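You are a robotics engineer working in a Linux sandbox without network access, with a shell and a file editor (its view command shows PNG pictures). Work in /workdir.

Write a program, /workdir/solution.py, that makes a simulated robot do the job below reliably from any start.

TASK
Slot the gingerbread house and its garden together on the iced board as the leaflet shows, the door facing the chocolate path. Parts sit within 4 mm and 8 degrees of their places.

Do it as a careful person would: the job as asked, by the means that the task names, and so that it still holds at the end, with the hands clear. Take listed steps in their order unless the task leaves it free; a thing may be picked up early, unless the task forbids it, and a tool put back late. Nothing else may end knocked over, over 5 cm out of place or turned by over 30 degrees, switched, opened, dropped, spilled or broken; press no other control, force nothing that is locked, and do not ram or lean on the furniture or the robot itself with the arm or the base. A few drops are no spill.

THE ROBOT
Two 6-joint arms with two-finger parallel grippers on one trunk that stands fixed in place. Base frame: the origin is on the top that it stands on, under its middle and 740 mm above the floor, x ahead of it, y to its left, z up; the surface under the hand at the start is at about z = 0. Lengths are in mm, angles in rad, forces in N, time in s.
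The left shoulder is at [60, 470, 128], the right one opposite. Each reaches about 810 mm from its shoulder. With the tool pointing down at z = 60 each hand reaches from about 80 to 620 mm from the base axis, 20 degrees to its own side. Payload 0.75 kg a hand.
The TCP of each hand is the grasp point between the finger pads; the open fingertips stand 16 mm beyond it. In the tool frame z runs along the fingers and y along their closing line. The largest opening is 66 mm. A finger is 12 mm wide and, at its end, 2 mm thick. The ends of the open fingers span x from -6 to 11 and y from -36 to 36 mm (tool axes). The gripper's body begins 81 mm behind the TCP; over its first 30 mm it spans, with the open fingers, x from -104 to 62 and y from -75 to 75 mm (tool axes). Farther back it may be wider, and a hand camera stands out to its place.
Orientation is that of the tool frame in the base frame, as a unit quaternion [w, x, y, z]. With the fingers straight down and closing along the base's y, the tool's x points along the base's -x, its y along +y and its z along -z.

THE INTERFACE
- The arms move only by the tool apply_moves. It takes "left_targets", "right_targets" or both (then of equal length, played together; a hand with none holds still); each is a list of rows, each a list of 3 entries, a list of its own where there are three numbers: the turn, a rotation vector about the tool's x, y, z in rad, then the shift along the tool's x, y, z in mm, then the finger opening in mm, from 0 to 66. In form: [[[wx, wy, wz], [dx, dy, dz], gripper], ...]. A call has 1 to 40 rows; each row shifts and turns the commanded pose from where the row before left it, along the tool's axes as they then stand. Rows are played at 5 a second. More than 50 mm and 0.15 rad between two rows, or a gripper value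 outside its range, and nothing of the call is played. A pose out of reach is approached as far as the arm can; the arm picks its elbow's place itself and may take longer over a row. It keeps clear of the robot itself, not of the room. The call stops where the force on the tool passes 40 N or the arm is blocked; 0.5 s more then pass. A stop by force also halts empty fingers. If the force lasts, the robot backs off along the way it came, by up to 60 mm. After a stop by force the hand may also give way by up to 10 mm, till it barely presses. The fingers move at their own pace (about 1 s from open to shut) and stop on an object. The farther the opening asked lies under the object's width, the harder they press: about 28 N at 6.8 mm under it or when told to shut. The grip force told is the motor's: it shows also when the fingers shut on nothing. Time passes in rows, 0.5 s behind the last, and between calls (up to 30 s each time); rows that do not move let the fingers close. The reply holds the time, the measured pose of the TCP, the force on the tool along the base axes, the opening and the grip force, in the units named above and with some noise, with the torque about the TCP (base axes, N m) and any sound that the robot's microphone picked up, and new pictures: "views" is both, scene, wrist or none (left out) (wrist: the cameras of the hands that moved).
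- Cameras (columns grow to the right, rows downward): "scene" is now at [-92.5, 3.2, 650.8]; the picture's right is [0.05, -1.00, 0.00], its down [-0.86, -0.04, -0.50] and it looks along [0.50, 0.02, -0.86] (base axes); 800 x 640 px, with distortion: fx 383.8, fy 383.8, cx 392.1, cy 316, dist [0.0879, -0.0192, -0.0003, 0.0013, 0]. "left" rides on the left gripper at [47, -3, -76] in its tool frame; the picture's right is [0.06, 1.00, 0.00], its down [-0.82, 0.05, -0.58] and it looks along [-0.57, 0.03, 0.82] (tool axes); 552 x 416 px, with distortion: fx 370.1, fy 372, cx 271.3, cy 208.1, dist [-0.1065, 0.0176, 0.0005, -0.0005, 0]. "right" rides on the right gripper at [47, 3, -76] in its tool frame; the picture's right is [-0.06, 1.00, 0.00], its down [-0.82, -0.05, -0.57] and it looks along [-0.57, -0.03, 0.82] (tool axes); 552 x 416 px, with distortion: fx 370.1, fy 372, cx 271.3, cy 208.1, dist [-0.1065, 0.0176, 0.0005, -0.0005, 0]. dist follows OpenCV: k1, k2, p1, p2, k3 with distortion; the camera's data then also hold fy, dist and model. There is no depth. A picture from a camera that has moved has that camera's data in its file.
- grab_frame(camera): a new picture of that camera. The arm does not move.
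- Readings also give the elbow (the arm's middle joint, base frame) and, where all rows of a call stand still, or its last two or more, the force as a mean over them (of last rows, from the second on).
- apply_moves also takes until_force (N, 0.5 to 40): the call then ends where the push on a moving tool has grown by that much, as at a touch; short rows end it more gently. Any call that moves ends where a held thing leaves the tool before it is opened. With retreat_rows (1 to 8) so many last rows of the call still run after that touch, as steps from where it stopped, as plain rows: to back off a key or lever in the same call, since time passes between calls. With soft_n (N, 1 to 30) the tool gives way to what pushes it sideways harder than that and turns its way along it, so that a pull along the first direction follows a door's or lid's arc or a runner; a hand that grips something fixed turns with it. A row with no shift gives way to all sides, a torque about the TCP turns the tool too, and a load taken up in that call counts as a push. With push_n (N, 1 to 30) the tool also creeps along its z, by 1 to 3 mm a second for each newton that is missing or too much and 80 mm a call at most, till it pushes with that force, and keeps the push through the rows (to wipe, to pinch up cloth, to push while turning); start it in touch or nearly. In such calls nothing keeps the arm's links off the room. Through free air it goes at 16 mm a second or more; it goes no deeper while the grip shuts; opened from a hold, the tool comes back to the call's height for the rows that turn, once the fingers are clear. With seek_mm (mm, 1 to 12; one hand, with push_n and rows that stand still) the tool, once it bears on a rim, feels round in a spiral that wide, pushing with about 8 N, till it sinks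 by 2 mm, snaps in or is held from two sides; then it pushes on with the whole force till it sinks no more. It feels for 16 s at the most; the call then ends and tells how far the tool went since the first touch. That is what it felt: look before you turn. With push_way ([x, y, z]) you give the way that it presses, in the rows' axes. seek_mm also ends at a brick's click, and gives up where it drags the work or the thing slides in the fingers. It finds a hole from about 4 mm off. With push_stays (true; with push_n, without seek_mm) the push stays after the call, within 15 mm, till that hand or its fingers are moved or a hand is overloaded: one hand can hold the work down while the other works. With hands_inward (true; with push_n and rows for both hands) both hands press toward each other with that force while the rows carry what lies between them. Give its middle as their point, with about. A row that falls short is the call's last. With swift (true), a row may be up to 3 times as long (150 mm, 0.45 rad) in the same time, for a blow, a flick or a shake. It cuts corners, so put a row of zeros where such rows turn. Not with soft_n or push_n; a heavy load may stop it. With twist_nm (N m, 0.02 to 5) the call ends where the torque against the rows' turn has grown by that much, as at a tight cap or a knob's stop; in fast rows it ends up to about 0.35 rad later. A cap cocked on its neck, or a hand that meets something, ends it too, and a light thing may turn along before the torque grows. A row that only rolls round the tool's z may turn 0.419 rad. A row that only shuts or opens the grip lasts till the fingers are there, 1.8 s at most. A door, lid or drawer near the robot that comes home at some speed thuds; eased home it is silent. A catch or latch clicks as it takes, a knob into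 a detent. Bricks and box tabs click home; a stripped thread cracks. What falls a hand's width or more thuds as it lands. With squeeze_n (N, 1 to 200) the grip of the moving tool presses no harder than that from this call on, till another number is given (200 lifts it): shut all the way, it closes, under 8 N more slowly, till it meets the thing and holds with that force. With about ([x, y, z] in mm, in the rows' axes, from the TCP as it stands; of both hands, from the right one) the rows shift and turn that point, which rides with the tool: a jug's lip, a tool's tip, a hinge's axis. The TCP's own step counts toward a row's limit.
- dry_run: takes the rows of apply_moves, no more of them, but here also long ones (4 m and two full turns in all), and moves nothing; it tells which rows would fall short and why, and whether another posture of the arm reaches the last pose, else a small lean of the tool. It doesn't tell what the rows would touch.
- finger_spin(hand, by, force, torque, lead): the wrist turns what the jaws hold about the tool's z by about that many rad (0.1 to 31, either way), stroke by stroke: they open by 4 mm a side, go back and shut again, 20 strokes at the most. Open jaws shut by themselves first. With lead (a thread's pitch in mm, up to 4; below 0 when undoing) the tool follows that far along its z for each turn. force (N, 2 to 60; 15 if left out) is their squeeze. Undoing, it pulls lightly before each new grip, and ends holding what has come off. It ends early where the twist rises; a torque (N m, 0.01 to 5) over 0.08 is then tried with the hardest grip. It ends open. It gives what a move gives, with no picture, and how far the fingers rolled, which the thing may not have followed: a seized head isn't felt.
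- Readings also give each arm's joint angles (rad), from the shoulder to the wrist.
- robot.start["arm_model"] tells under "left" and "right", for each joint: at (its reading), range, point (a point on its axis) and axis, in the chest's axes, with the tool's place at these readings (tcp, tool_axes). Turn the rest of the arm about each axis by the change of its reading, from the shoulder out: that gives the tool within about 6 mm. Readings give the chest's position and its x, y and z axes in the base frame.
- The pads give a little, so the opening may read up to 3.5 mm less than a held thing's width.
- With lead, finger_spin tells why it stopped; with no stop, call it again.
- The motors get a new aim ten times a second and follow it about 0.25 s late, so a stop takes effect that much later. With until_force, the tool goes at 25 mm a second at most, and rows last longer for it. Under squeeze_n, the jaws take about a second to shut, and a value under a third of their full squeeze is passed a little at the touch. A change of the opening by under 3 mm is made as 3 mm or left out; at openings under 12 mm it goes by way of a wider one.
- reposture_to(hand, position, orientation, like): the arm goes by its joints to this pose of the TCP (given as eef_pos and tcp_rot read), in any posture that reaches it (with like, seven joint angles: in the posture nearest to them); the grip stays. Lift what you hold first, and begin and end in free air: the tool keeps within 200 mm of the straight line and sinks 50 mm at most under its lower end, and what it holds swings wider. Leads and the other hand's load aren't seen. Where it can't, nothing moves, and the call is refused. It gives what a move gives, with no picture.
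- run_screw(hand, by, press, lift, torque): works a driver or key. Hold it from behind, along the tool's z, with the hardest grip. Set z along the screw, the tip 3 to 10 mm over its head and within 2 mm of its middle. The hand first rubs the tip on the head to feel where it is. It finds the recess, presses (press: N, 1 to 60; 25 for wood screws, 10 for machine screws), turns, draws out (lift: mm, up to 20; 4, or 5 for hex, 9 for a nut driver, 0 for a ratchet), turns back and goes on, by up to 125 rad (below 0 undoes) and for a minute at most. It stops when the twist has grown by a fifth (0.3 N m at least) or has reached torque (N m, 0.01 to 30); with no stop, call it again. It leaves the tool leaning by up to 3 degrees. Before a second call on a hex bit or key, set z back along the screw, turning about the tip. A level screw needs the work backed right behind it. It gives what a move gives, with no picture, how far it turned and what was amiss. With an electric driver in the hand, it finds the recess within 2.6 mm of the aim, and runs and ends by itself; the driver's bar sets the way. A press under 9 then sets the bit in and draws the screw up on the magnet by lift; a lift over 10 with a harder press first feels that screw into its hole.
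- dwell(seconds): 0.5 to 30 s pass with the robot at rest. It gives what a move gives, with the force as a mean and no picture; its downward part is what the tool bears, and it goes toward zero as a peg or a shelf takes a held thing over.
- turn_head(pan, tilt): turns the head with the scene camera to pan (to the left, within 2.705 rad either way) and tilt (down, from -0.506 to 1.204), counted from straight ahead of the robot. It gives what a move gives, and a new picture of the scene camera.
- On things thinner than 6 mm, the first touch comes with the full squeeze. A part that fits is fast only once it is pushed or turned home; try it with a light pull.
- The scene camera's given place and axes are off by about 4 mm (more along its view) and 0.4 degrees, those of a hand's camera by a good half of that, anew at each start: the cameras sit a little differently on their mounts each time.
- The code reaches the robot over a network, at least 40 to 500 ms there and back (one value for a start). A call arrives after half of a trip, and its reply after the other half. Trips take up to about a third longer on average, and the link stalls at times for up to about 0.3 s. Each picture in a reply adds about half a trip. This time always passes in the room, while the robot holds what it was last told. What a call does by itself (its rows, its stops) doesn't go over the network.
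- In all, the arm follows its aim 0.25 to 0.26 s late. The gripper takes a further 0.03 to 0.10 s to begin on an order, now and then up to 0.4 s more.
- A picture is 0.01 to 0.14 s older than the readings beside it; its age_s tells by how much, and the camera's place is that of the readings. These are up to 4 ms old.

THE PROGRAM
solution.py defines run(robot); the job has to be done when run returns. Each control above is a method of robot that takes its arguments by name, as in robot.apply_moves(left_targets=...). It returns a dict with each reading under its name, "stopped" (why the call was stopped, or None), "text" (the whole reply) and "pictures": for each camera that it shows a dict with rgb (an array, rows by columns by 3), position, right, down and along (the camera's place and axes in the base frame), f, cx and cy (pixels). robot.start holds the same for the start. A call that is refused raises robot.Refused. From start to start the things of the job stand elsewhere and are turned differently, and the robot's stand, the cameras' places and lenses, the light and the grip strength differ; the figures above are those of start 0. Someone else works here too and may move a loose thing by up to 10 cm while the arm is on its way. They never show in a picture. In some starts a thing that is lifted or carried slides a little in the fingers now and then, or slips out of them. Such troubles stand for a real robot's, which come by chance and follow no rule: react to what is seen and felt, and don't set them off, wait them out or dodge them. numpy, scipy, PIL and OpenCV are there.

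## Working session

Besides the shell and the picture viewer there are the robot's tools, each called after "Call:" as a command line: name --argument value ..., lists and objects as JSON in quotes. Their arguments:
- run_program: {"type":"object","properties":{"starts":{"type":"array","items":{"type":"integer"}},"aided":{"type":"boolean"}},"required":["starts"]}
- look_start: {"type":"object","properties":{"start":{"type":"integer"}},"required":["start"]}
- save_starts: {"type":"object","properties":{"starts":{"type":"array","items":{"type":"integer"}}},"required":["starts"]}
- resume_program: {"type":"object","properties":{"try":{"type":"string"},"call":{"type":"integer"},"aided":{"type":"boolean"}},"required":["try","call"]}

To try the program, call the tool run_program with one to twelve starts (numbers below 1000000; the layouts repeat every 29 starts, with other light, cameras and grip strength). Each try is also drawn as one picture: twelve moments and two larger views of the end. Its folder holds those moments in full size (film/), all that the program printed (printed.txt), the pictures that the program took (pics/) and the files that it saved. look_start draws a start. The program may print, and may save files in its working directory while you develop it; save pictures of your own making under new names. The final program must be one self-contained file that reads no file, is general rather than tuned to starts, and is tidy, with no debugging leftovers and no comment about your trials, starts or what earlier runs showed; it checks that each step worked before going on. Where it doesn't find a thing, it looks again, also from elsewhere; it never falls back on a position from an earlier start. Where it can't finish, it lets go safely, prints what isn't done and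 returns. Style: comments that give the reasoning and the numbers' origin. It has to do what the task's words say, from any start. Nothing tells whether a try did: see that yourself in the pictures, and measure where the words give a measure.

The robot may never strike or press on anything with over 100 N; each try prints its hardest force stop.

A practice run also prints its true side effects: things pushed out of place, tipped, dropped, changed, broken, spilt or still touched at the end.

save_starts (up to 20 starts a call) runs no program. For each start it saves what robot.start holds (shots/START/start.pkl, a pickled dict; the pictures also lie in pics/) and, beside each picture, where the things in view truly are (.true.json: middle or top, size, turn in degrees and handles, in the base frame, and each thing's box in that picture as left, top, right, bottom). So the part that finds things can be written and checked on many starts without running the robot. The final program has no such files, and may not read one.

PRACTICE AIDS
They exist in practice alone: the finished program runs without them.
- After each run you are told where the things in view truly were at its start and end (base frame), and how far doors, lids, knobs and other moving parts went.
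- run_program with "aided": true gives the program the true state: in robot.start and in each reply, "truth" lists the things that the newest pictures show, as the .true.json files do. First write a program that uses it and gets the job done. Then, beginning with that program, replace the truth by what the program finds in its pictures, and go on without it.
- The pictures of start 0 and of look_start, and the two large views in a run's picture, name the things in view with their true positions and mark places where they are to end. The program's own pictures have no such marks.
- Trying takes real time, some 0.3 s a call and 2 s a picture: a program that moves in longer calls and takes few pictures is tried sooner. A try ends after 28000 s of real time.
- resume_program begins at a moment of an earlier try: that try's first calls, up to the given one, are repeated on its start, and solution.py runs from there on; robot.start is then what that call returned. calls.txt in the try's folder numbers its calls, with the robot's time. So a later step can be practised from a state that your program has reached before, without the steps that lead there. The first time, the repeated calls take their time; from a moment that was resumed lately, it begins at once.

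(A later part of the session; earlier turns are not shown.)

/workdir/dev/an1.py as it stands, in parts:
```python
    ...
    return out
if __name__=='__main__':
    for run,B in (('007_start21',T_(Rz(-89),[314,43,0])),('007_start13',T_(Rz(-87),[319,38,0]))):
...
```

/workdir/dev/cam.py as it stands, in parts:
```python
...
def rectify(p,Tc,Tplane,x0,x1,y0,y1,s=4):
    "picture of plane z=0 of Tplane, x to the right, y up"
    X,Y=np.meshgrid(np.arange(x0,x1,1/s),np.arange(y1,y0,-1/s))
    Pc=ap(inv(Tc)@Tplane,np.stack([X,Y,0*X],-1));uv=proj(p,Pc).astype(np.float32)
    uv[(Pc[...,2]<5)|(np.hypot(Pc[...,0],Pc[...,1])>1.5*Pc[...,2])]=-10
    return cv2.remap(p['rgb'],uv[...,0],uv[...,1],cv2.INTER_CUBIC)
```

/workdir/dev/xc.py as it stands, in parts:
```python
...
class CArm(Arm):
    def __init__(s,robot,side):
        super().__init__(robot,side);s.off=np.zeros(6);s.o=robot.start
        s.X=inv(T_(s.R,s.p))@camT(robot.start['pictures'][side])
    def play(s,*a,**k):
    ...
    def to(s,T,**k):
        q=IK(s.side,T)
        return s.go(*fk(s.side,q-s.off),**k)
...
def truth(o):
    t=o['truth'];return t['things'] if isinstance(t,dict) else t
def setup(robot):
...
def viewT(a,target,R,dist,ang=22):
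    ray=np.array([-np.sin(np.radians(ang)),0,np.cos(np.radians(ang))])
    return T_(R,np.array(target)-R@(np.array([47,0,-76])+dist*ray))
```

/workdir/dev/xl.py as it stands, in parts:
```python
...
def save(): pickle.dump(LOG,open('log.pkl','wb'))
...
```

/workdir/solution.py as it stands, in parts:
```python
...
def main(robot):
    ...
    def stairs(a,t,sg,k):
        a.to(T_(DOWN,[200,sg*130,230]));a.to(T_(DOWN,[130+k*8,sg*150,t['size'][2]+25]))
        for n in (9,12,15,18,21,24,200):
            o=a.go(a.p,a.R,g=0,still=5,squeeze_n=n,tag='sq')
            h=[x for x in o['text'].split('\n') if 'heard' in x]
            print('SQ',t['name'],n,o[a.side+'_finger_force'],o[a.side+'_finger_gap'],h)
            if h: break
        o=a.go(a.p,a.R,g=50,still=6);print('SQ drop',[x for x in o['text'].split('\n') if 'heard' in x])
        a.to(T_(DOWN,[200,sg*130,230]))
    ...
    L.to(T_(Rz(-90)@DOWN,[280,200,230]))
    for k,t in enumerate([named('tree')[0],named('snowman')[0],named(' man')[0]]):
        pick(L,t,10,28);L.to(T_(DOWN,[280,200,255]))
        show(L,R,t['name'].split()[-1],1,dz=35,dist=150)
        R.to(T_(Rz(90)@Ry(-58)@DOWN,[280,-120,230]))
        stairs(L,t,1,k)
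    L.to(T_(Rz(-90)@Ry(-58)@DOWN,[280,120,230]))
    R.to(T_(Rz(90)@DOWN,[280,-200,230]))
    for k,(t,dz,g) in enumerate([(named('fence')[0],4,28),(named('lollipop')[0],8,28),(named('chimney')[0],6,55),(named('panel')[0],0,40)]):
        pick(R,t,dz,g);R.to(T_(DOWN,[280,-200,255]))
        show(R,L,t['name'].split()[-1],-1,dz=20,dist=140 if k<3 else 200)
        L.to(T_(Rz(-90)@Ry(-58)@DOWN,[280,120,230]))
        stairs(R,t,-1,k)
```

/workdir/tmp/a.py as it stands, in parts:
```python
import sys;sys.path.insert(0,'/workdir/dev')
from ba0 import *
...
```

View /workdir/tmp/b.png

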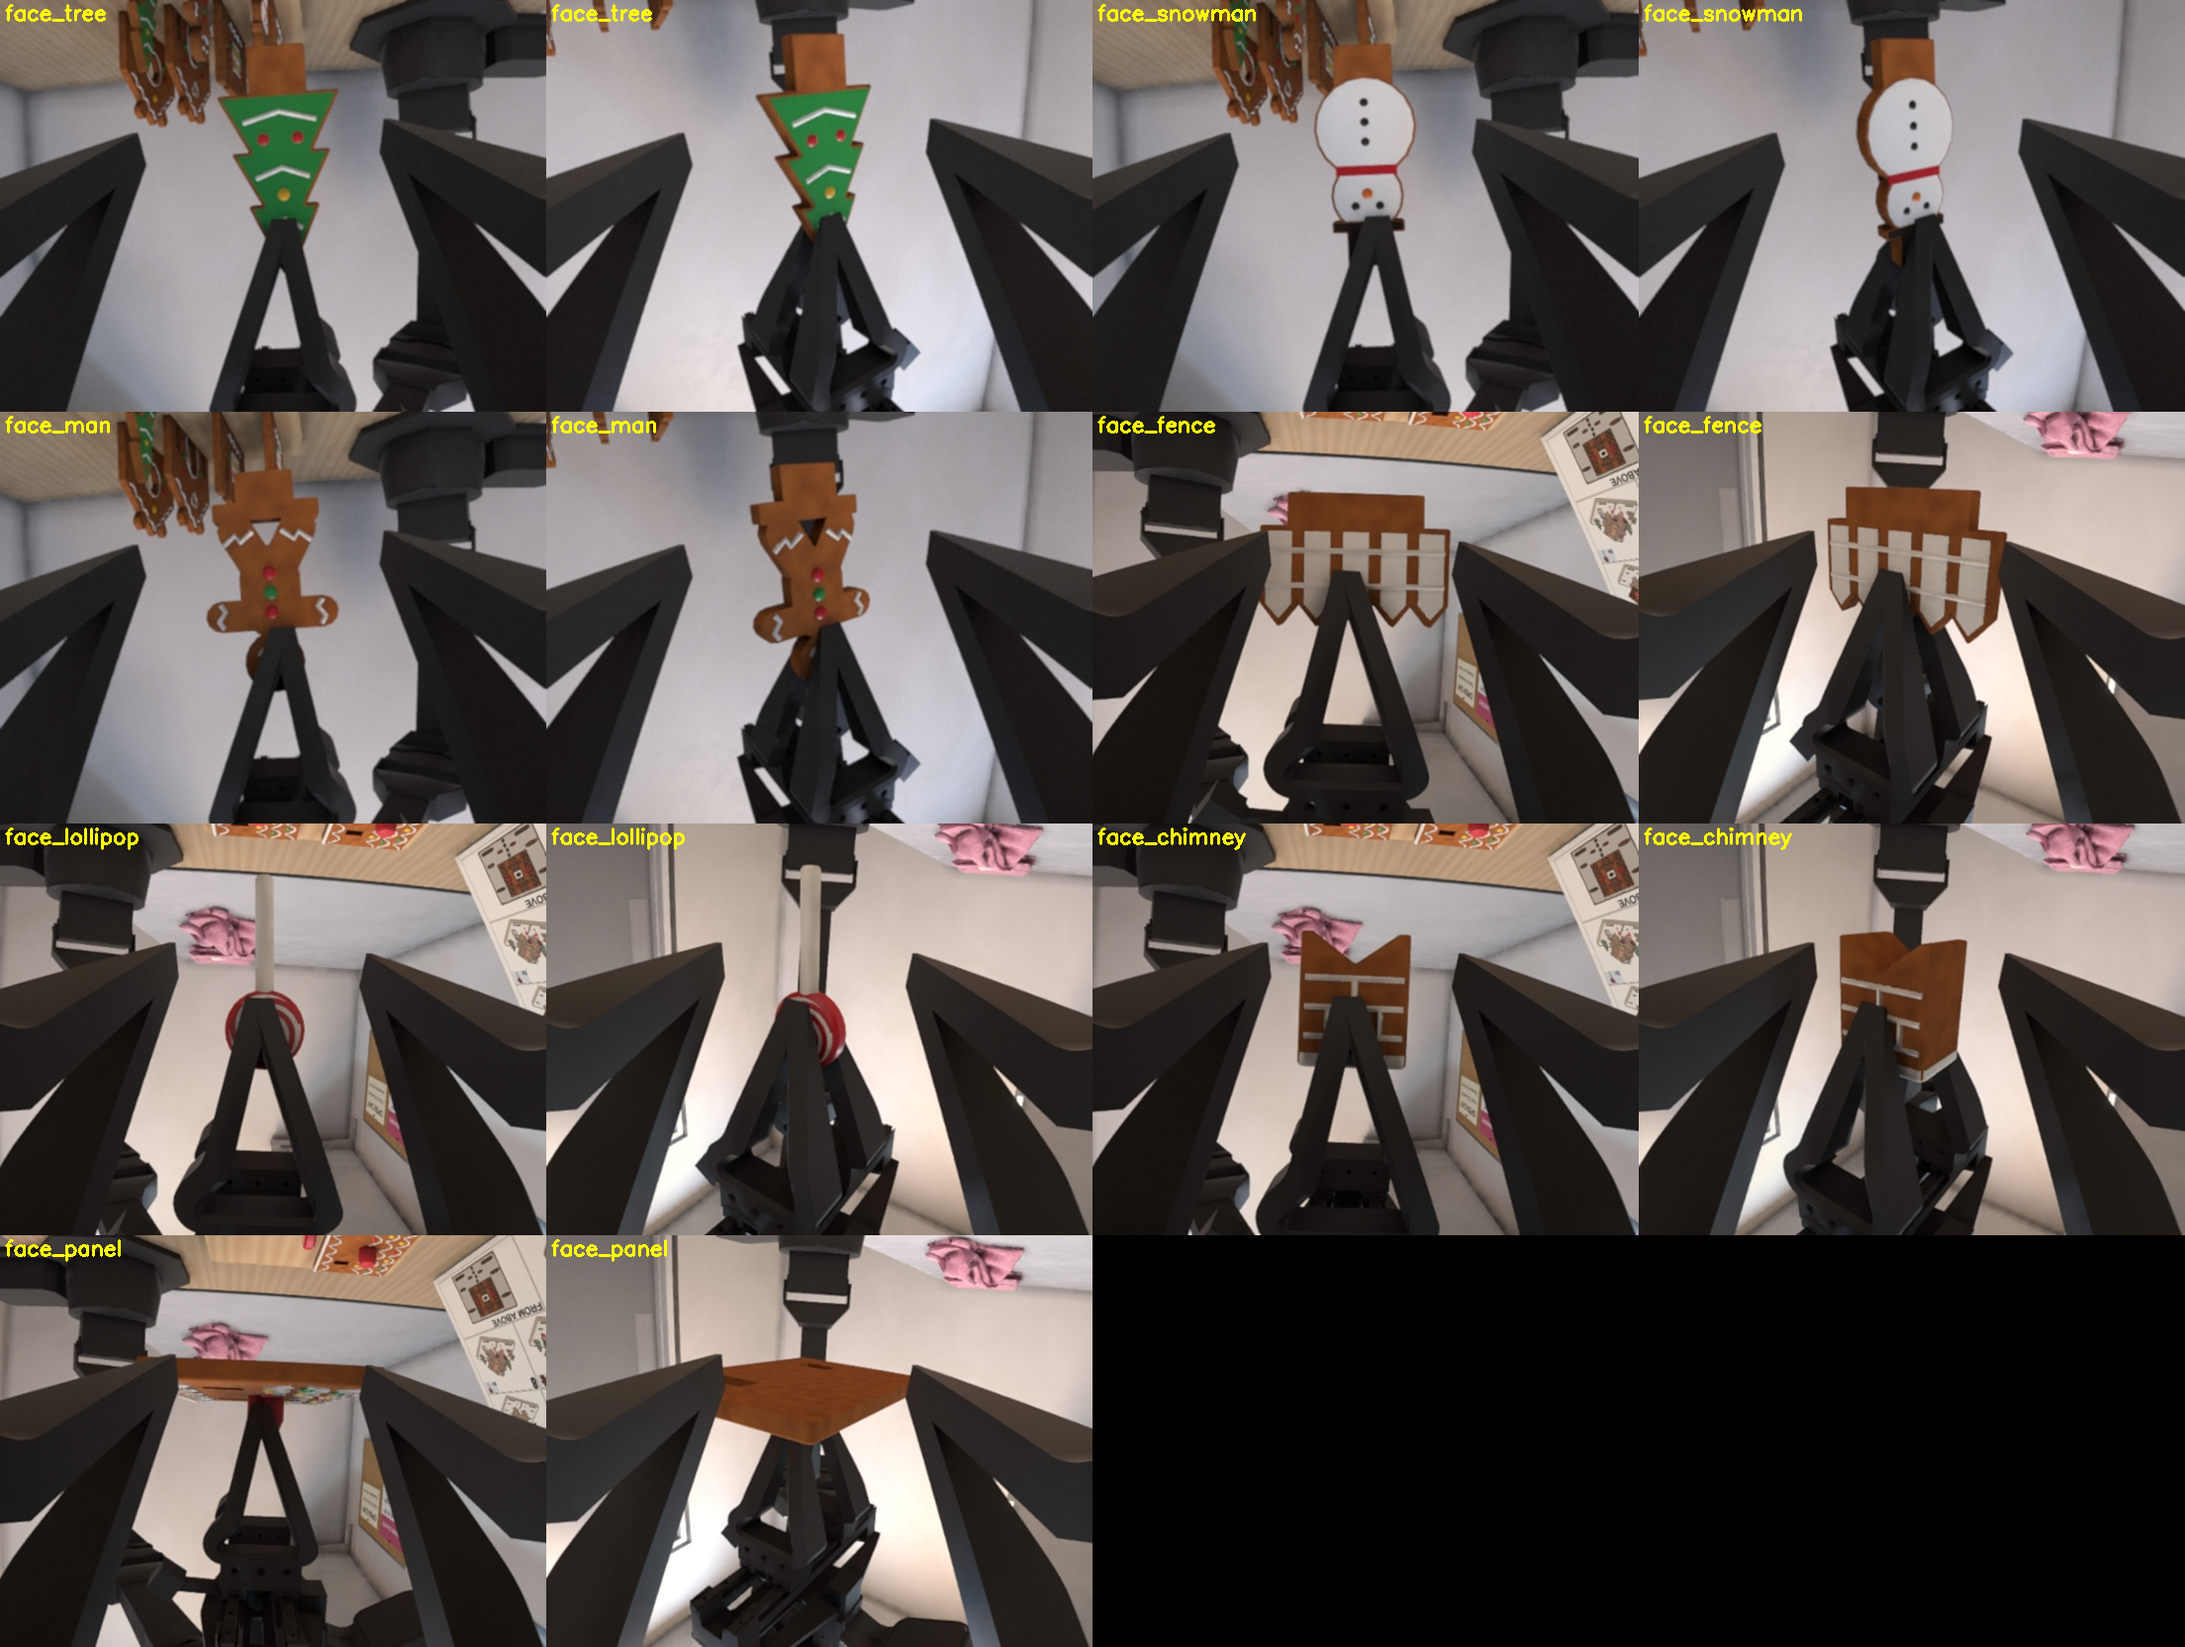

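```bash
cd /workdir; cat > dev/faces.py <<'E'
import sys;sys.path.insert(0,'/workdir/dev')
from xc import *
def grid(im,x0,x1,y0,y1,s,step=10):
    im=im[...,::-1].copy();o=im.copy()
    for x in range(int(np.ceil(x0/step))*step,int(x1)+1,step):
        u=int(round((x-x0)*s));cv2.line(o,(u,0),(u,im.shape[0]),(255,255,0),1);cv2.putText(im,str(x),(u+1,10),0,0.35,(255,0,0),1);cv2.putText(o,str(x),(u+1,10),0,0.35,(255,0,0),1)
    for y in range(int(np.ceil(y0/step))*step,int(y1)+1,step):
        v=int(round((y1-y)*s));cv2.line(o,(0,v),(im.shape[1],v),(255,255,0),1);cv2.putText(im,str(y),(0,v-1),0,0.35,(255,0,0),1);cv2.putText(o,str(y),(0,v-1),0,0.35,(255,0,0),1)
    return cv2.addWeighted(im,0.7,o,0.3,0)
def plane(l,half):
    H=l['holder'];c=ap(inv(H),l['Tc'][:3,3]);sg=np.sign(c[1])
    # plane coords: X = tool x, Y = -tool z
    return H@T_(np.array([[1,0,0],[0,0,1.],[0,-1,0]]),[0,sg*half,0])
if __name__=='__main__':
    L=pickle.load(open('runs/011_start21/log.pkl','rb'))
    print([(l['tag'][6:],l['o'][l['side']+'_finger_force']) for l in L if l['tag'].startswith(('grasp','held'))])
    ims=[]
    for n,h in (('tree',4),('snowman',4),('man',4),('lollipop',4.5)):
        l=[l for l in L if l['tag']=='face_'+n][0];p=l['o']['pictures'][l['side']]
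        ims.append(grid(rectify(p,l['Tc'],plane(l,h),-38,38,-95,25,5),-38,38,-95,25,5))
    cv2.imwrite('tmp/a.png',np.hstack(ims))
E
python3 dev/faces.py
```

```text
[('biscuit tree', 7.6), ('ree', 6.8), ('biscuit snowman', 4.2), ('nowman', 4.4), ('gingerbread man', 9.9), ('an', 9.1), ('biscuit fence', 8.8), ('ence', 8.4), ('lollipop', 9.5), ('ollipop', 9.4), ('gingerbread chimney', 3.7), ('himney', 4.4), ('gingerbread roof panel', 5.5), ('anel', 5.1)]
```

View /workdir/tmp/a.png

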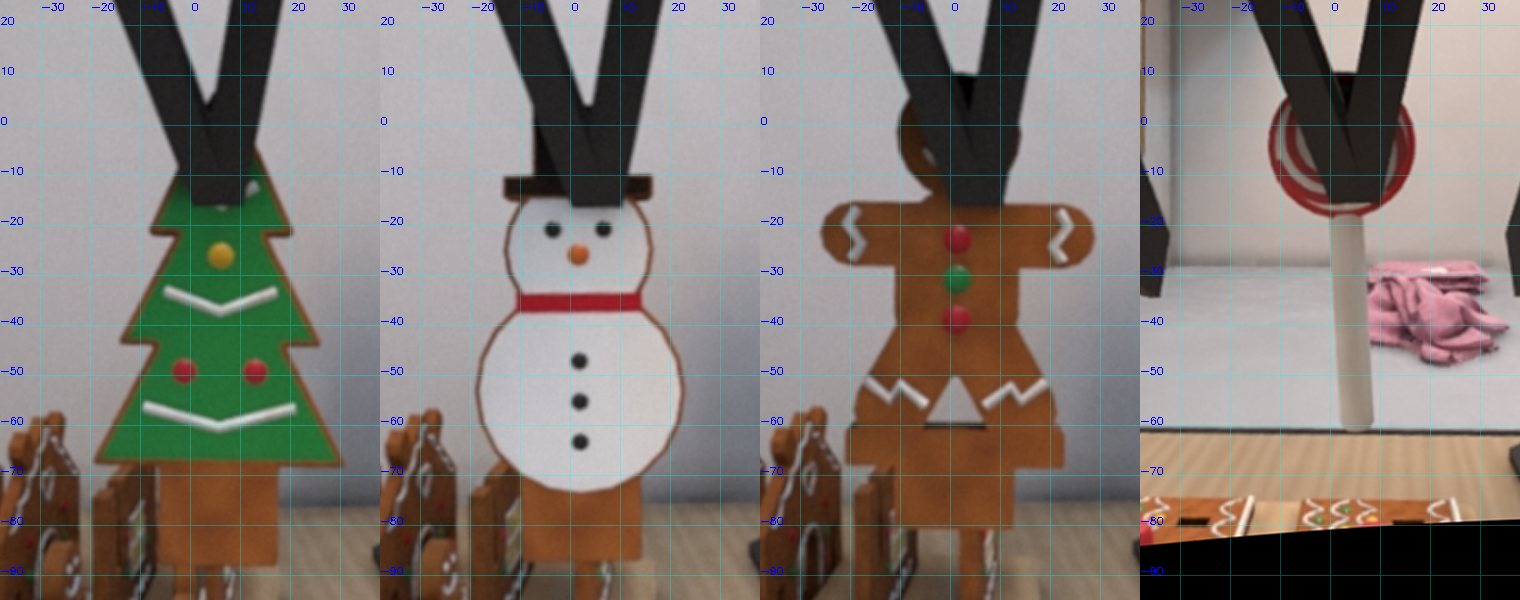

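```bash
cd /workdir; cat > tmp/f2.py <<'E'
import sys;sys.path.insert(0,'/workdir/dev')
from faces import *
L=pickle.load(open('runs/010_start21/log.pkl','rb'));L2=pickle.load(open('runs/011_start21/log.pkl','rb'))
ims=[]
for n,h,LL in (('wall',4,L),('door',4,L),('window',4,L)):
    l=[l for l in LL if l['tag']=='face_'+n][0];p=l['o']['pictures'][l['side']]
    ims.append(grid(rectify(p,l['Tc'],plane(l,h),-72,68,-115,20,4),-72,68,-115,20,4))
cv2.imwrite('tmp/a.png',np.hstack(ims))
ims=[]
for n,h,LL in (('fence',4,L2),('chimney',14,L2)):
    l=[l for l in LL if l['tag']=='face_'+n][0];p=l['o']['pictures'][l['side']]
    ims.append(grid(rectify(p,l['Tc'],plane(l,h),-42,42,-55,15,6),-42,42,-55,15,6))
cv2.imwrite('tmp/b.png',np.hstack(ims))
G=[l for l in L if l['tag']=='grip'];ims=[]
for k in (0,2,3):
    l=G[k];p=l['o']['pictures'][l['side']];H=l['holder'];c=ap(inv(H),l['Tc'][:3,3]);print(c)
    R=np.array([[1,0,0],[0,0,1.],[0,-1,0]]) if abs(c[1])>abs(c[0]) else np.array([[0,0,-1],[1,0,0.],[0,-1,0]])
    ims.append(grid(rectify(p,l['Tc'],H@T_(R),-130,130,-30,260,2),-130,130,-30,260,2,20))
cv2.imwrite('tmp/c.png',np.hstack(ims))
E
python3 tmp/f2.py
```

```text
[   4.13888114 -330.80600371  -45.22568087]
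[329.57665277   1.89683393 -46.35716572]
[329.08726121   1.82710602 -45.60873829]
```

View /workdir/tmp/a.png

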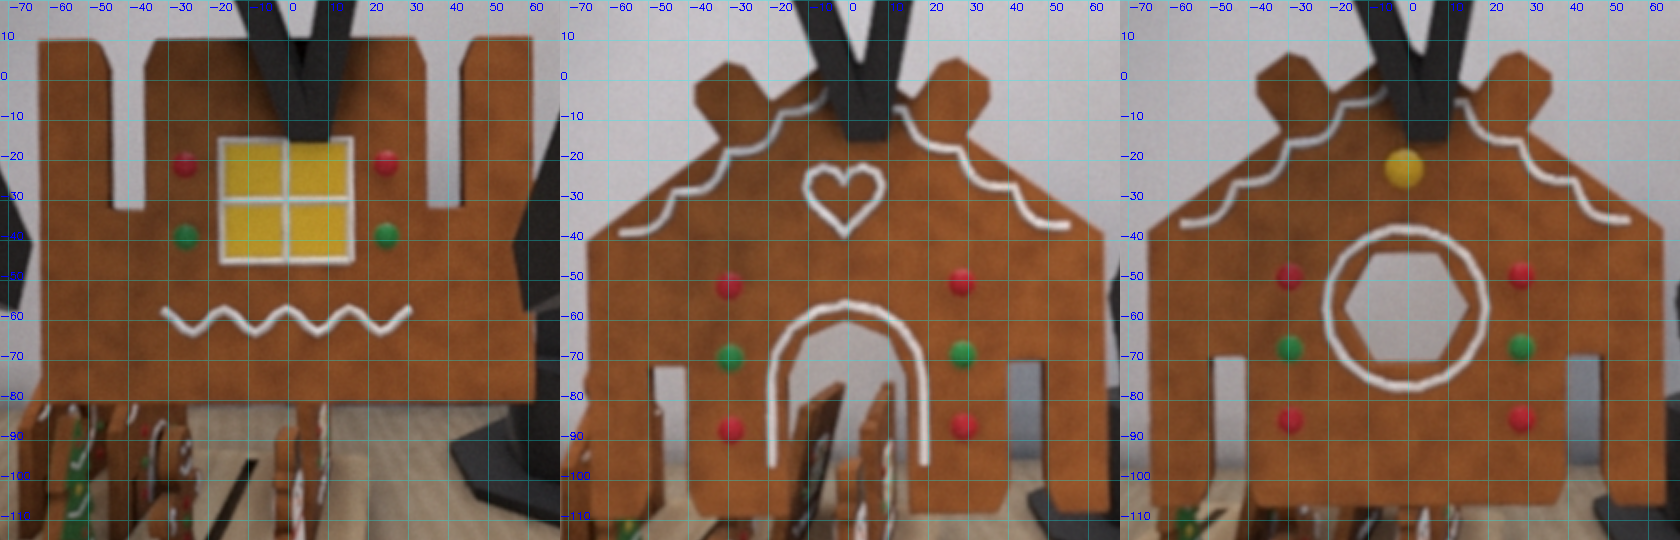

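View /workdir/tmp/b.png

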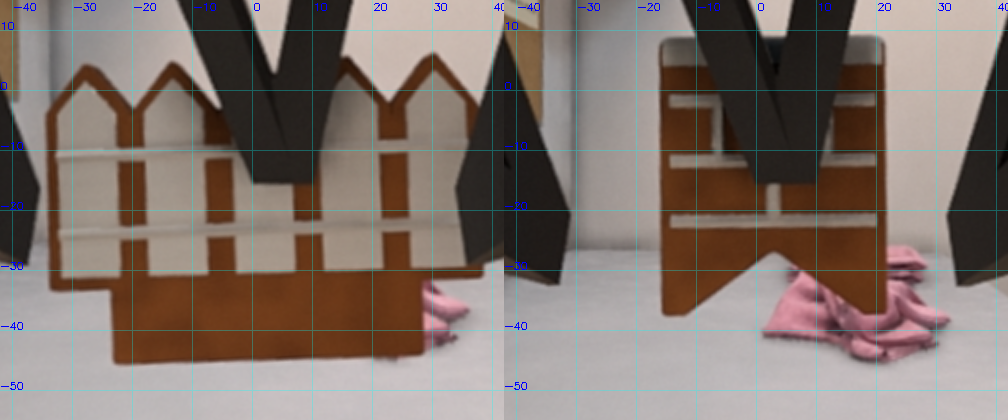

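View /workdir/tmp/c.png

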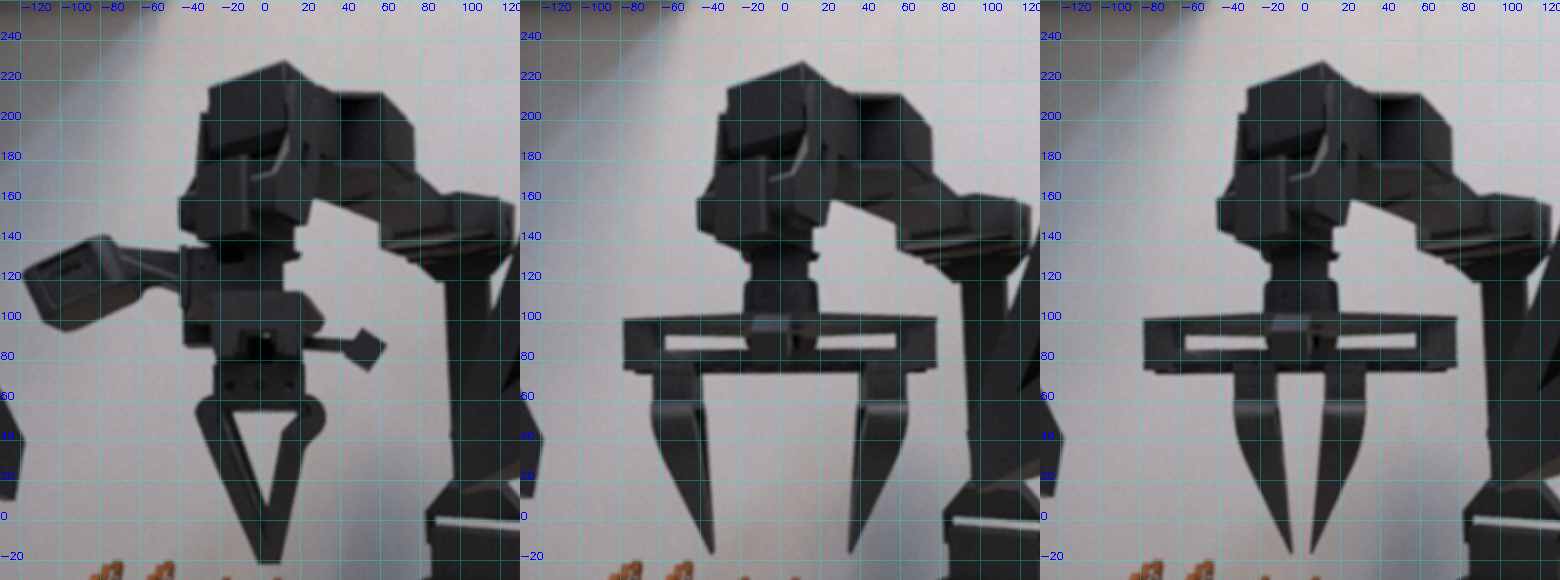

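```bash
cd /workdir; python3 - <<'E'
import json,glob
for s in range(29):
    t=json.load(open(f'shots/{s}/pics/000_scene.true.json'));t=t['things'] if isinstance(t,dict) else t
    f=lambda n:[(int(x['centre'][0]),int(x['centre'][1]),int(x['centre'][2]),int(x['yaw']))+((x['tilt'],) if x['tilt'] else ()) for x in t if n in x['name']]
    print(s,'B',*[(a,b,d) for a,b,c,d in f('board')],'D',*[(v[0],v[1],v[3]) for v in f('door')],'R',*f('panel'),'L',*f('lolli'),'C',*f('chimney'))
E
cat > solution.py <<'E'
import sys; sys.path.insert(0,'/workdir/dev')
from xc import *
def run(robot):
    try: main(robot)
    finally: save()
def main(robot):
    L,R,B=setup(robot)
    th=truth(robot.start)
    def named(n): return [t for t in th if t['name'].endswith(n)]
    def view(a,c,yaw,tilt,dist,tag):
        T=viewT(a,c,Rz(yaw)@Ry(-tilt)@DOWN,dist,22)
        if ok(a.side,T[:3,3],T[:3,:3]) and T[2,3]>70: a.to(T,views='wrist',tag=tag)
    o=robot.turn_head(pan=0.0,tilt=1.0);LOG.append(dict(tag='scene',o=o,side=None))
    for t in named('panel')+named('lollipop')+named('chimney'):
        n=t['name'].split()[-1]
        view(R,t['centre'],180+20,0,230 if n=='panel' else 200,n);view(R,t['centre'],130,0,230 if n=='panel' else 200,n);view(R,t['centre'],30,45,230,n)
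    view(R,[325,-277,18],0,15,400,'tray');view(R,[325,-277,18],90,15,380,'tray')
    R.to(T_(DOWN,[300,-400,260]))
    c=np.array(named('door gable')[0]['centre'])+[-25,-50,0]
    view(L,c,0,15,380,'rack');view(L,c,-90,15,380,'rack');view(L,c,180,0,300,'rack');view(L,c,-140,0,300,'rack');view(L,c+[-70,0,0],-180,0,260,'rack');view(L,c+[70,0,0],-180,0,260,'rack')
E
```

```text
0 B (325, 35, -90) D (348, 396, -80) R (265, -364, 32, 7) (384, -349, 32, 7) L (267, -155, 5, 137, 90) (390, -118, 31, 138, 90) C (295, -227, 41, -94)
1 B (343, 42, -92) D (369, 401, -91) R (265, -325, 32, 0) (385, -325, 32, 0) L (463, -172, 5, 32, 90) (310, -222, 45, -90) C (229, -188, 41, 16)
2 B (325, 37, -89) D (369, 387, -87) R (265, -325, 32, 0) (385, -325, 32, 0) L (454, -167, 5, 19, 90) (484, -205, 5, -32, 90) C (245, -195, 41, -90)
3 B (347, 32, 83) D (387, 393, -92) R (268, -385, 32, 3) (415, -404, 32, 178) L (305, -227, 45, -87) (308, -280, 45, -87) C (256, -228, 41, -77)
4 B (329, 42, -89) D (379, 398, -93) R (267, -322, 32, 4) (391, -359, 32, 3) L (463, -125, 5, 146, 90) (305, -216, 45, -86) C (259, -212, 41, -37)
5 B (334, 46, -91) D (380, 387, -92) R (265, -325, 32, 0) (412, -375, 32, 162) L (326, -120, 27, -39, 81) (472, -221, 5, -28, 90) C (216, -176, 41, 95)
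6 B (325, 35, -90) D (379, 401, -95) R (270, -384, 32, 11) (388, -362, 32, 11) L (243, -173, 5, -30, 90) (295, -275, 45, -79) C (286, -220, 41, -75)
7 B (315, -4, -1) D (363, 357, -98) R (265, -325, 32, 0) (385, -325, 32, 0) L (310, -169, 45, -90) (268, -135, 11, -119, 78) C (483, -150, 19, 9, 90)
8 B (276, 38, -5) D (373, 377, -88) R (265, -325, 32, 0) (394, -343, 32, 2) L (310, -169, 45, -90) (489, -209, 5, -38, 90) C (272, -159, 41, -102)
9 B (329, 41, -94) D (373, 401, -83) R (265, -325, 32, 0) (401, -369, 32, -23) L (461, -252, 5, 3, 90) (324, -131, 5, 106, 90) C (459, -171, 23, -94)
10 B (303, 45, -92) D (310, 412, -88) R (223, -383, 32, 13) (340, -356, 32, 13) L (269, -121, 5, 93, 90) (244, -273, 45, -77) C (386, -207, 23, 123)
11 B (320, 45, -86) D (349, 399, -86) R (265, -325, 32, 0) (385, -325, 32, 0) L (284, -133, 5, 106, 90) (467, -259, 5, 6, 90) C (489, -132, 19, -138, 90)
12 B (356, 29, -90) D (348, 389, -86) R (264, -323, 32, 0) (422, -320, 32, 176) L (308, -166, 45, -90) (491, -146, 5, -20, 90) C (243, -193, 41, -90)
13 B (319, 38, -87) D (362, 409, -91) R (265, -325, 32, 0) (385, -325, 32, 0) L (310, -169, 45, -90) (310, -222, 45, -90) C (265, -154, 41, -23)
14 B (272, 21, 177) D (384, 355, -99) R (274, -381, 32, 17) (389, -347, 32, 17) L (273, -219, 45, -73) (288, -270, 45, -73) C (239, -237, 41, 11)
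15 B (315, 57, 178) D (355, 390, -93) R (265, -325, 32, 0) (403, -330, 32, -33) L (411, -124, 5, 84, 90) (474, -191, 9, 130, 80) C (247, -113, 19, 138, 90)
16 B (275, 35, -90) D (311, 401, -89) R (215, -325, 32, 0) (335, -325, 32, 0) L (223, -116, 31, -43, 90) (444, -346, 5, -58, 90) C (195, -195, 41, -90)
17 B (339, 47, -92) D (351, 393, -89) R (273, -389, 32, 11) (391, -365, 32, 11) L (255, -120, 20, -178, 61) (297, -279, 45, -79) C (296, -223, 41, 32)
18 B (260, 46, -15) D (358, 396, -93) R (265, -325, 32, 0) (385, -325, 32, 0) L (310, -169, 45, -90) (461, -246, 5, 164, 90) C (245, -195, 41, -90)
19 B (289, 28, 176) D (367, 373, -93) R (265, -325, 32, 0) (385, -325, 32, 0) L (463, -260, 5, -18, 90) (310, -222, 45, -90) C (255, -214, 41, 51)
20 B (275, 35, -90) D (298, 403, -86) R (215, -325, 32, 0) (335, -325, 32, 0) L (348, -112, 31, 152, 90) (407, -155, 5, 38, 90) C (252, -199, 41, -119)
21 B (314, 43, -89) D (370, 402, -84) R (265, -325, 32, 0) (385, -325, 32, 0) L (310, -169, 45, -90) (310, -222, 45, -90) C (245, -195, 41, -90)
22 B (310, 42, -90) D (305, 387, -88) R (215, -325, 32, 0) (354, -337, 32, 98) L (424, -178, 10, -134, 79) (433, -230, 9, 133, 82) C (216, -185, 41, -89)
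23 B (328, 25, -90) D (373, 390, -99) R (267, -324, 32, 2) (387, -321, 32, 2) L (307, -167, 45, -88) (308, -220, 45, -88) C (236, -169, 41, 136)
24 B (330, 44, -93) D (365, 391, -94) R (264, -356, 32, 7) (401, -362, 32, 168) L (277, -165, 10, 16, 79) (297, -248, 45, -83) C (258, -248, 41, -121)
25 B (218, 34, 96) D (308, 385, -90) R (215, -325, 32, 0) (335, -325, 32, 0) L (434, -167, 5, -51, 90) (260, -222, 45, -90) C (216, -208, 41, -146)
26 B (333, 41, -89) D (357, 403, -78) R (265, -325, 32, 0) (407, -304, 32, 99) L (472, -170, 5, -38, 90) (310, -222, 45, -90) C (245, -195, 41, -90)
27 B (291, 39, -14) D (375, 404, -89) R (265, -325, 32, 0) (385, -325, 32, 0) L (324, -132, 5, -107, 90) (310, -222, 45, -90) C (238, -166, 41, -177)
28 B (323, 21, -177) D (384, 404, -93) R (264, -373, 32, 2) (384, -368, 32, 2) L (464, -182, 5, 23, 90) (471, -240, 7, 143, 84) C (218, -224, 41, 18)
```

Call:
run_program --starts '[21,7,15]' --aided true

```text
start 21: the program ran to its end; ended at 116 s after 42 calls; force stops 1, the hardest at 40 N; side effects: pressed on corridor with the arm or base; picture: runs/012_start21/film.png
truly, at the start (base frame, mm): iced house board middle [314.0, 43.0, 13.0], turned -89.0 degrees; gingerbread side wall middle [320.0, 396.0, 54.0], turned -84.0 degrees; door gable middle [370.0, 402.0, 67.0], turned -84.0 degrees; gingerbread roof panel middle [265.0, -325.0, 32.0], turned 0.0 degrees; biscuit tree middle [433.0, 288.0, 56.0], turned -84.0 degrees; biscuit fence middle [415.0, -197.0, 33.0], turned -90.0 degrees; lollipop middle [310.0, -169.0, 45.0], turned -90.0 degrees; gingerbread side wall middle [270.0, 391.0, 54.0], turned -84.0 degrees; window gable middle [419.0, 408.0, 67.0], turned -84.0 degrees; gingerbread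 roof panel middle [385.0, -325.0, 32.0], turned 0.0 degrees; biscuit tree middle [383.0, 283.0, 56.0], turned -84.0 degrees; biscuit fence middle [365.0, -197.0, 33.0], turned -90.0 degrees; lollipop middle [310.0, -222.0, 45.0], turned -90.0 degrees; gingerbread chimney middle [245.0, -195.0, 41.0], turned -90.0 degrees; gingerbread man middle [333.0, 277.0, 54.0], turned -84.0 degrees; biscuit snowman middle [284.0, 272.0, 54.0], turned -84.0 degrees
truly, at the end (base frame, mm): iced house board middle [314.0, 43.0, 13.0], turned -89.0 degrees; gingerbread side wall middle [320.0, 396.0, 54.0], turned -84.0 degrees; door gable middle [370.0, 402.0, 67.0], turned -84.0 degrees; gingerbread roof panel middle [265.0, -325.0, 32.0], turned 0.0 degrees; biscuit tree middle [433.0, 288.0, 56.0], turned -84.0 degrees; biscuit fence middle [415.0, -197.0, 33.0], turned -90.0 degrees; lollipop middle [310.0, -169.0, 45.0], turned -90.0 degrees; gingerbread side wall middle [270.0, 391.0, 54.0], turned -84.0 degrees; window gable middle [419.0, 408.0, 67.0], turned -84.0 degrees; gingerbread roof panel middle [385.0, -325.0, 32.0], turned 0.0 degrees; biscuit tree middle [383.0, 283.0, 56.0], turned -84.0 degrees; biscuit fence middle [365.0, -197.0, 33.0], turned -90.0 degrees; lollipop middle [310.0, -222.0, 45.0], turned -90.0 degrees; gingerbread chimney middle [245.0, -195.0, 41.0], turned -90.0 degrees; gingerbread man middle [333.0, 277.0, 54.0], turned -84.0 degrees; biscuit snowman middle [284.0, 272.0, 54.0], turned -84.0 degrees
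] [-43.4   7.5  22.7] None [3.3, -4.8, 4.4] 66.0
25 lollipop right t 69.6 cmd [ 334.  -153.   156.7] err [-213.7 -237.5  -38.7] [  22.   -14.5 -123.9] None [0.3, -8.5, -2.6] 66.0
26 lollipop right t 70.5 cmd [ 325.7 -183.7  156.3] err [-205.4 -206.6  -38.2] [  4.9 -23.5 -55.6] None [0.0, -8.4, -1.8] 66.0
27 lollipop right t 71.4 cmd [ 196.3 -233.8  108.4] err [ -76.1 -156.3    9.8] [-47.1   4.1  33.4] None [0.2, -8.0, -2.3] 66.0
28 lollipop right t 77.5 cmd [ 334.3 -205.6  156.2] err [-122.6  -70.3  -61.8] [-47.1   4.1  33.6] None [-3.1, -7.1, -0.8] 66.0
29 lollipop right t 80.2 cmd [ 326.1 -236.3  155.9] err [-104.1  -55.8  -44.9] [-48.2   5.1  34. ] None [3.7, 9.4, -2.3] 66.0
30 lollipop right t 84.6 cmd [ 195.6 -285.   108.2] err [ -51.  -127.1   47. ] [-47.4   4.2  33.5] None [-0.6, 7.2, 3.1] 66.0
31 chimney right t 90.5 cmd [ 267.9 -179.   151.9] err [-124.3 -116.9  -60.4] [-47.2   4.   33.4] None [-2.3, -9.8, -0.2] 66.0
32 chimney right t 93.2 cmd [ 259.6 -209.7  151.5] err [-107.2 -102.6  -40.2] [-47.9   4.9  33.7] None [1.7, 10.0, -3.3] 66.0
33 chimney right t 95.5 cmd [ 131.7 -262.4  101.7] err [ -22.5 -122.5   35.9] [-93.3  16.2  72.8] None [-0.7, 8.8, -1.3] 66.0
34 tray right t 97.8 cmd [ 141.9 -272.5  273.2] err [-122.2   29.6 -127.1] [-93.   15.6  73.3] None [3.9, -9.4, 1.8] 66.0
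35 tray right t 99.7 cmd [ 329.  -433.2  263.2] err [-249.4  228.3 -165.2] [-97.9 -28.4  25.7] None [2.6, -10.4, 2.0] 66.0
36  right t 101.2 cmd [ 300.6 -391.4  260. ] err [-231.3  183.1 -158.4] [-94.1  34.5  91.9] stopped in row 4 (right hand): the force on the tool passed its limit at 40 N (the readings are from after the stop); the commanded pose is now the measured one [-0.1, 2.7, 1.4] 66.0
37 rack left t 102.9 cmd [176.9 357.  307.5] err [ 31.8   4.8 -16.9] [2.7 4.2 6.3] stopped in row 6 (left hand): the arm was blocked (upper arm on something outside); the commanded pose is now the measured one [-0.6, 1.5, -3.6] 66.0
38 rack left t 106.4 cmd [339.  515.1 311.4] err [ 0.5 -1.6  0.1] [-1.  -0.3 -0.3] None [-6.8, -3.2, -6.7] 66.0
39 rack left t 109.8 cmd [405.1 356.1 270.9] err [-0.7 -1.3  3.6] [-1.   0.3  0. ] None [-9.0, 3.6, -4.9] 66.0
40 rack left t 111.7 cmd [389.3 397.2 270.6] err [ 6.2 -3.7 -4.2] [-0.9  1.  -0.8] None [9.6, -2.5, 4.5] 66.0
41 rack left t 113.6 cmd [320.1 355.3 233. ] err [ 4.2 -3.4  0.3] [-0.4  1.  -0.1] None [8.0, -2.9, 4.2] 66.0
42 rack left t 115.5 cmd [460.4 356.7 234.3] err [-0.3 -4.7  4. ] [-1.1 -0.1 -0.5] None [-11.1, 2.6, -5.7] 66.0

start 7: the program ran to its end; ended at 115 s after 42 calls; force stops 0; side effects: none; picture: runs/012_start7/film.png
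truly, at the start (base frame, mm): iced house board middle [315.0, -4.0, 13.0], turned -1.0 degrees; gingerbread side wall middle [313.0, 364.0, 54.0], turned -98.0 degrees; door gable middle [363.0, 357.0, 67.0], turned -98.0 degrees; gingerbread roof panel middle [265.0, -325.0, 32.0], turned 0.0 degrees; biscuit tree middle [397.0, 232.0, 56.0], turned -98.0 degrees; biscuit fence middle [415.0, -197.0, 33.0], turned -90.0 degrees; lollipop middle [310.0, -169.0, 45.0], turned -90.0 degrees; gingerbread side wall middle [264.0, 370.0, 54.0], turned -98.0 degrees; window gable middle [412.0, 351.0, 67.0], turned -98.0 degrees; gingerbread roof panel middle [385.0, -325.0, 32.0], turned 0.0 degrees; biscuit tree middle [347.0, 238.0, 56.0], turned -98.0 degrees; biscuit fence middle [365.0, -197.0, 33.0], turned -90.0 degrees; lollipop middle [268.0, -135.0, 11.0], turned -119.0 degrees; gingerbread chimney middle [483.0, -150.0, 19.0], turned 9.0 degrees; gingerbread man middle [297.0, 245.0, 54.0], turned -98.0 degrees; biscuit snowman middle [248.0, 251.0, 54.0], turned -98.0 degrees
truly, at the end (base frame, mm): iced house board middle [315.0, -4.0, 13.0], turned -1.0 degrees; gingerbread side wall middle [313.0, 364.0, 54.0], turned -98.0 degrees; door gable middle [363.0, 357.0, 67.0], turned -98.0 degrees; gingerbread roof panel middle [265.0, -325.0, 32.0], turned 0.0 degrees; biscuit tree middle [397.0, 232.0, 56.0], turned -98.0 degrees; biscuit fence middle [415.0, -197.0, 33.0], turned -90.0 degrees; lollipop middle [310.0, -169.0, 45.0], turned -90.0 degrees; gingerbread side wall middle [264.0, 370.0, 54.0], turned -98.0 degrees; window gable middle [412.0, 351.0, 67.0], turned -98.0 degrees; gingerbread roof panel middle [385.0, -325.0, 32.0], turned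 0.0 degrees; biscuit tree middle [347.0, 238.0, 56.0], turned -98.0 degrees; biscuit fence middle [365.0, -197.0, 33.0], turned -90.0 degrees; lollipop middle [268.0, -135.0, 11.0], turned -119.0 degrees; gingerbread chimney middle [483.0, -150.0, 19.0], turned 9.0 degrees; gingerbread man middle [297.0, 245.0, 54.0], turned -98.0 degrees; biscuit snowman middle [248.0, 251.0, 54.0], turned -98.0 degrees
2  170.5] err [-293.4  -64.7  -39.9] [  1.2 -25.6 -61.3] None [0.6, 6.8, 2.6] 65.9
24 panel right t 76.2 cmd [ 280.  -388.8  105. ] err [-167.3  -21.7   23.3] [-49.4   8.4  23.7] None [2.2, -3.2, 5.4] 65.9
25 lollipop right t 77.6 cmd [ 332.9 -157.3  156. ] err [-219.3 -233.   -38. ] [  14.7  -21.  -122.5] None [-1.2, -7.6, -2.4] 65.9
26 lollipop right t 78.8 cmd [ 324.1 -187.6  155.8] err [-210.7 -202.2  -37.6] [ -1.7 -26.6 -53.6] None [-0.8, -7.7, -1.7] 65.9
27 lollipop right t 80.1 cmd [ 201.7 -240.9  106.6] err [ -88.6 -148.6   11.7] [-50.5   8.4  36.9] None [1.2, -8.1, -0.7] 65.9
28 lollipop right t 81.3 cmd [ 291.  -123.9  122. ] err [-177.9 -265.4   -3.5] [  14.4  -21.6 -122.1] None [0.0, -7.1, -0.2] 65.9
29 lollipop right t 82.6 cmd [ 282.2 -154.4  121.8] err [-169.2 -234.7   -3.2] [ -1.4 -27.1 -53. ] None [0.4, -7.1, 0.3] 65.9
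30 lollipop right t 83.8 cmd [ 163.1 -209.5   73. ] err [ -50.1 -179.4   45.8] [-49.7   9.5  37.2] None [0.2, -5.8, -1.3] 65.9
31 chimney right t 85.1 cmd [ 509.1 -140.7  130.8] err [-395.9 -248.2  -12. ] [  15.2  -19.6 -124.2] None [0.5, -7.2, 0.7] 65.9
32 chimney right t 86.3 cmd [ 500.2 -171.   130.6] err [-387.  -217.8  -11.8] [ -1.9 -25.6 -54.9] None [-1.0, -6.5, 0.9] 65.9
33 chimney right t 87.7 cmd [ 379.  -222.8   86.8] err [-265.8 -165.9   32.1] [-52.8   9.8  36.7] None [-0.8, -5.3, 1.1] 65.9
34 tray right t 90.8 cmd [ 139.3 -276.8  272.4] err [-134.8  -64.4  -13.7] [-42.6  -7.2  41.1] None [5.2, -5.4, -4.4] 65.9
35 tray right t 94.7 cmd [ 325.9 -432.7  265.1] err [-95.1 123.8  63.5] [-42.8  -6.6  40.9] None [-5.2, -5.5, -6.5] 65.9
36  right t 98.3 cmd [ 296.6 -391.6  260.6] err [-106.2   86.8   44.2] [-42.1  -6.5  41.5] None [1.9, 1.3, 3.1] 65.9
37 rack left t 100.4 cmd [179.5 308.9 312. ] err [17.5  5.  -8.7] [1.1 2.4 2. ] stopped in row 6 (left hand): the arm was blocked (upper arm on something outside); the commanded pose is now the measured one [-0.1, -0.5, 0.6] 65.9
38 rack left t 104.3 cmd [337.3 475.2 308.1] err [ 0.5 -0.8 -1.6] [-0.6  0.2  0. ] None [-6.8, -1.2, -7.5] 65.9
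39 rack left t 107.9 cmd [405.3 310.4 269.7] err [-0.6  0.3  2. ] [-0.6  0.5  0.3] None [-8.2, 4.0, -6.2] 65.9
40 rack left t 110.3 cmd [389.9 352.9 269.8] err [ 4.  -5.1 -6.7] [-0.   1.6 -0.8] None [9.7, -3.6, 5.4] 65.9
41 rack left t 112.8 cmd [321.3 310.8 232.8] err [ 2.9 -2.  -2.8] [-0.1  1.4 -0.1] None [9.0, -4.6, 5.3] 65.9
42 rack left t 115.0 cmd [460.  310.1 232.5] err [-0.3 -3.3 -0.4] [-0.6  0.2 -0.2] None [-9.3, 3.2, -5.7] 65.9

start 15: the program ran to its end; ended at 161 s after 42 calls; force stops 1, the hardest at 45 N; side effects: none; picture: runs/012_start15/film.png
truly, at the start (base frame, mm): iced house board middle [315.0, 57.0, 13.0], turned 178.0 degrees; gingerbread side wall middle [305.0, 392.0, 54.0], turned -93.0 degrees; door gable middle [355.0, 390.0, 67.0], turned -93.0 degrees; gingerbread roof panel middle [265.0, -325.0, 32.0], turned 0.0 degrees; biscuit tree middle [399.0, 267.0, 56.0], turned -93.0 degrees; biscuit fence middle [415.0, -197.0, 33.0], turned -90.0 degrees; lollipop middle [411.0, -124.0, 5.0], turned 84.0 degrees; gingerbread side wall middle [256.0, 395.0, 54.0], turned -93.0 degrees; window gable middle [405.0, 387.0, 67.0], turned -93.0 degrees; gingerbread roof panel middle [403.0, -330.0, 32.0], turned -33.0 degrees; biscuit tree middle [349.0, 270.0, 56.0], turned -93.0 degrees; biscuit fence middle [365.0, -197.0, 33.0], turned -90.0 degrees; lollipop middle [474.0, -191.0, 9.0], turned 130.0 degrees; gingerbread chimney middle [247.0, -113.0, 19.0], turned 138.0 degrees; gingerbread man middle [299.0, 273.0, 54.0], turned -93.0 degrees; biscuit snowman middle [249.0, 275.0, 54.0], turned -93.0 degrees
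truly, at the end (base frame, mm): iced house board middle [315.0, 57.0, 13.0], turned 178.0 degrees; gingerbread side wall middle [305.0, 392.0, 54.0], turned -93.0 degrees; door gable middle [355.0, 390.0, 67.0], turned -93.0 degrees; gingerbread roof panel middle [265.0, -325.0, 32.0], turned 0.0 degrees; biscuit tree middle [399.0, 267.0, 56.0], turned -93.0 degrees; biscuit fence middle [418.0, -197.0, 33.0], turned -90.0 degrees; lollipop middle [411.0, -124.0, 5.0], turned 84.0 degrees; gingerbread side wall middle [256.0, 395.0, 54.0], turned -93.0 degrees; window gable middle [405.0, 387.0, 67.0], turned -93.0 degrees; gingerbread roof panel middle [403.0, -330.0, 32.0], turned -33.0 degrees; biscuit tree middle [349.0, 270.0, 56.0], turned -93.0 degrees; biscuit fence middle [387.0, -225.0, 26.0], turned -89.0 degrees; lollipop middle [474.0, -191.0, 9.0], turned 130.0 degrees; gingerbread chimney middle [247.0, -113.0, 19.0], turned 138.0 degrees; gingerbread man middle [299.0, 273.0, 54.0], turned -93.0 degrees; biscuit snowman middle [249.0, 275.0, 54.0], turned -93.0 degrees
one [-8.3, -8.5, -1.7] 66.0
24 panel right t 86.4 cmd [ 294.1 -391.2  100.3] err [-14.8   9.7  37.4] [-38.7  -4.2  14.9] None [4.5, 6.3, 2.6] 66.0
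25 lollipop right t 91.8 cmd [ 438.1 -108.5  116.6] err [-73.5 -41.  -80.5] [-29.6  -8.7  -4.7] stopped in row 22 (right hand): the force on the tool passed its limit at 45 N (the readings are from after the stop); the commanded pose is now the measured one [5.0, 9.2, 6.9] 64.8
26 lollipop right t 95.1 cmd [ 430.6 -140.   116.5] err [ -5.3  -2.9 -18.2] [-0.7  1.6  0. ] None [-0.6, -0.1, -3.9] 65.8
27 lollipop right t 100.8 cmd [ 292.9 -172.3   78.1] err [ 1.1 -0.6 -5.5] [ 0.5 -0.2 -0.4] None [5.1, 8.5, -2.8] 65.8
28 lollipop right t 108.3 cmd [ 502.  -175.6  120.6] err [-3.7 -1.   2.1] [ 1.4 -0.6 -0.3] None [-15.4, -9.9, -4.6] 65.8
29 lollipop right t 111.5 cmd [ 494.4 -207.1  120.5] err [ -2.5   0.2 -16.5] [0.5 1.5 0.1] None [15.5, 9.9, 1.0] 65.8
30 lollipop right t 117.8 cmd [ 357.1 -239.2   80.2] err [ 0.3  0.7 -5. ] [ 0.8  0.1 -0.9] None [7.4, 6.9, -1.7] 65.8
31 chimney right t 125.3 cmd [274.8 -98.7 130.3] err [-0.6 -4.7  1.9] [ 1.4 -0.9 -0.5] None [-4.8, -10.0, -3.1] 65.8
32 chimney right t 128.4 cmd [ 267.3 -130.1  130.2] err [-1.7  0.9 -7.8] [ 0.1 -0.   0.3] None [5.2, 10.8, 0.3] 65.8
33 chimney right t 133.2 cmd [ 129.  -162.9   94.8] err [ 0.6  1.1 -3.5] [ 0.7 -1.1 -0.7] None [-2.5, 10.2, -2.1] 65.8
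34 tray right t 136.1 cmd [ 156.3 -272.9  281.2] err [-4.6 -3.5 -9. ] [ 0.4 -1.3 -0.2] None [-0.9, 1.2, -6.9] 65.8
35 tray right t 140.0 cmd [ 327.6 -445.2  258.1] err [-7.8 -4.7 -8.4] [ 1.8 -0.1 -0.3] None [-8.2, 1.1, -6.7] 65.8
36  right t 143.7 cmd [ 305.6 -403.7  261.4] err [-1.  -4.2 -8.3] [ 1.7  0.4 -0.2] None [8.6, 1.1, 3.8] 65.8
37 rack left t 145.9 cmd [159.8 340.8 306.4] err [ 37.4  -3.8 -10.5] [2.1 3.7 1.9] stopped in row 7 (left hand): the arm was blocked (upper arm on something outside); the commanded pose is now the measured one [1.8, 0.1, 0.8] 66.0
38 rack left t 149.8 cmd [328.3 500.  311.8] err [-0.6 -2.5 -1.4] [-0.6  0.2 -0.3] None [-6.9, -3.8, -7.2] 66.0
39 rack left t 153.5 cmd [391.7 339.5 269.8] err [-1.6 -0.7  0.7] [-0.5  0.4  0. ] None [-7.3, 2.6, -5.1] 66.0
40 rack left t 155.8 cmd [376.3 380.5 269.6] err [ 5.  -3.2 -6.8] [-0.3  1.1 -0.7] None [9.4, -2.6, 4.1] 66.0
41 rack left t 158.1 cmd [305.9 338.3 232.3] err [ 2.7 -3.5 -3.5] [-0.2  1.  -0. ] None [8.2, -4.6, 3.7] 66.0
42 rack left t 160.4 cmd [447.2 340.2 233. ] err [-2.8 -4.5  0.3] [-0.5  0.2 -0.5] None [-9.5, 2.5, -3.8] 66.0
```

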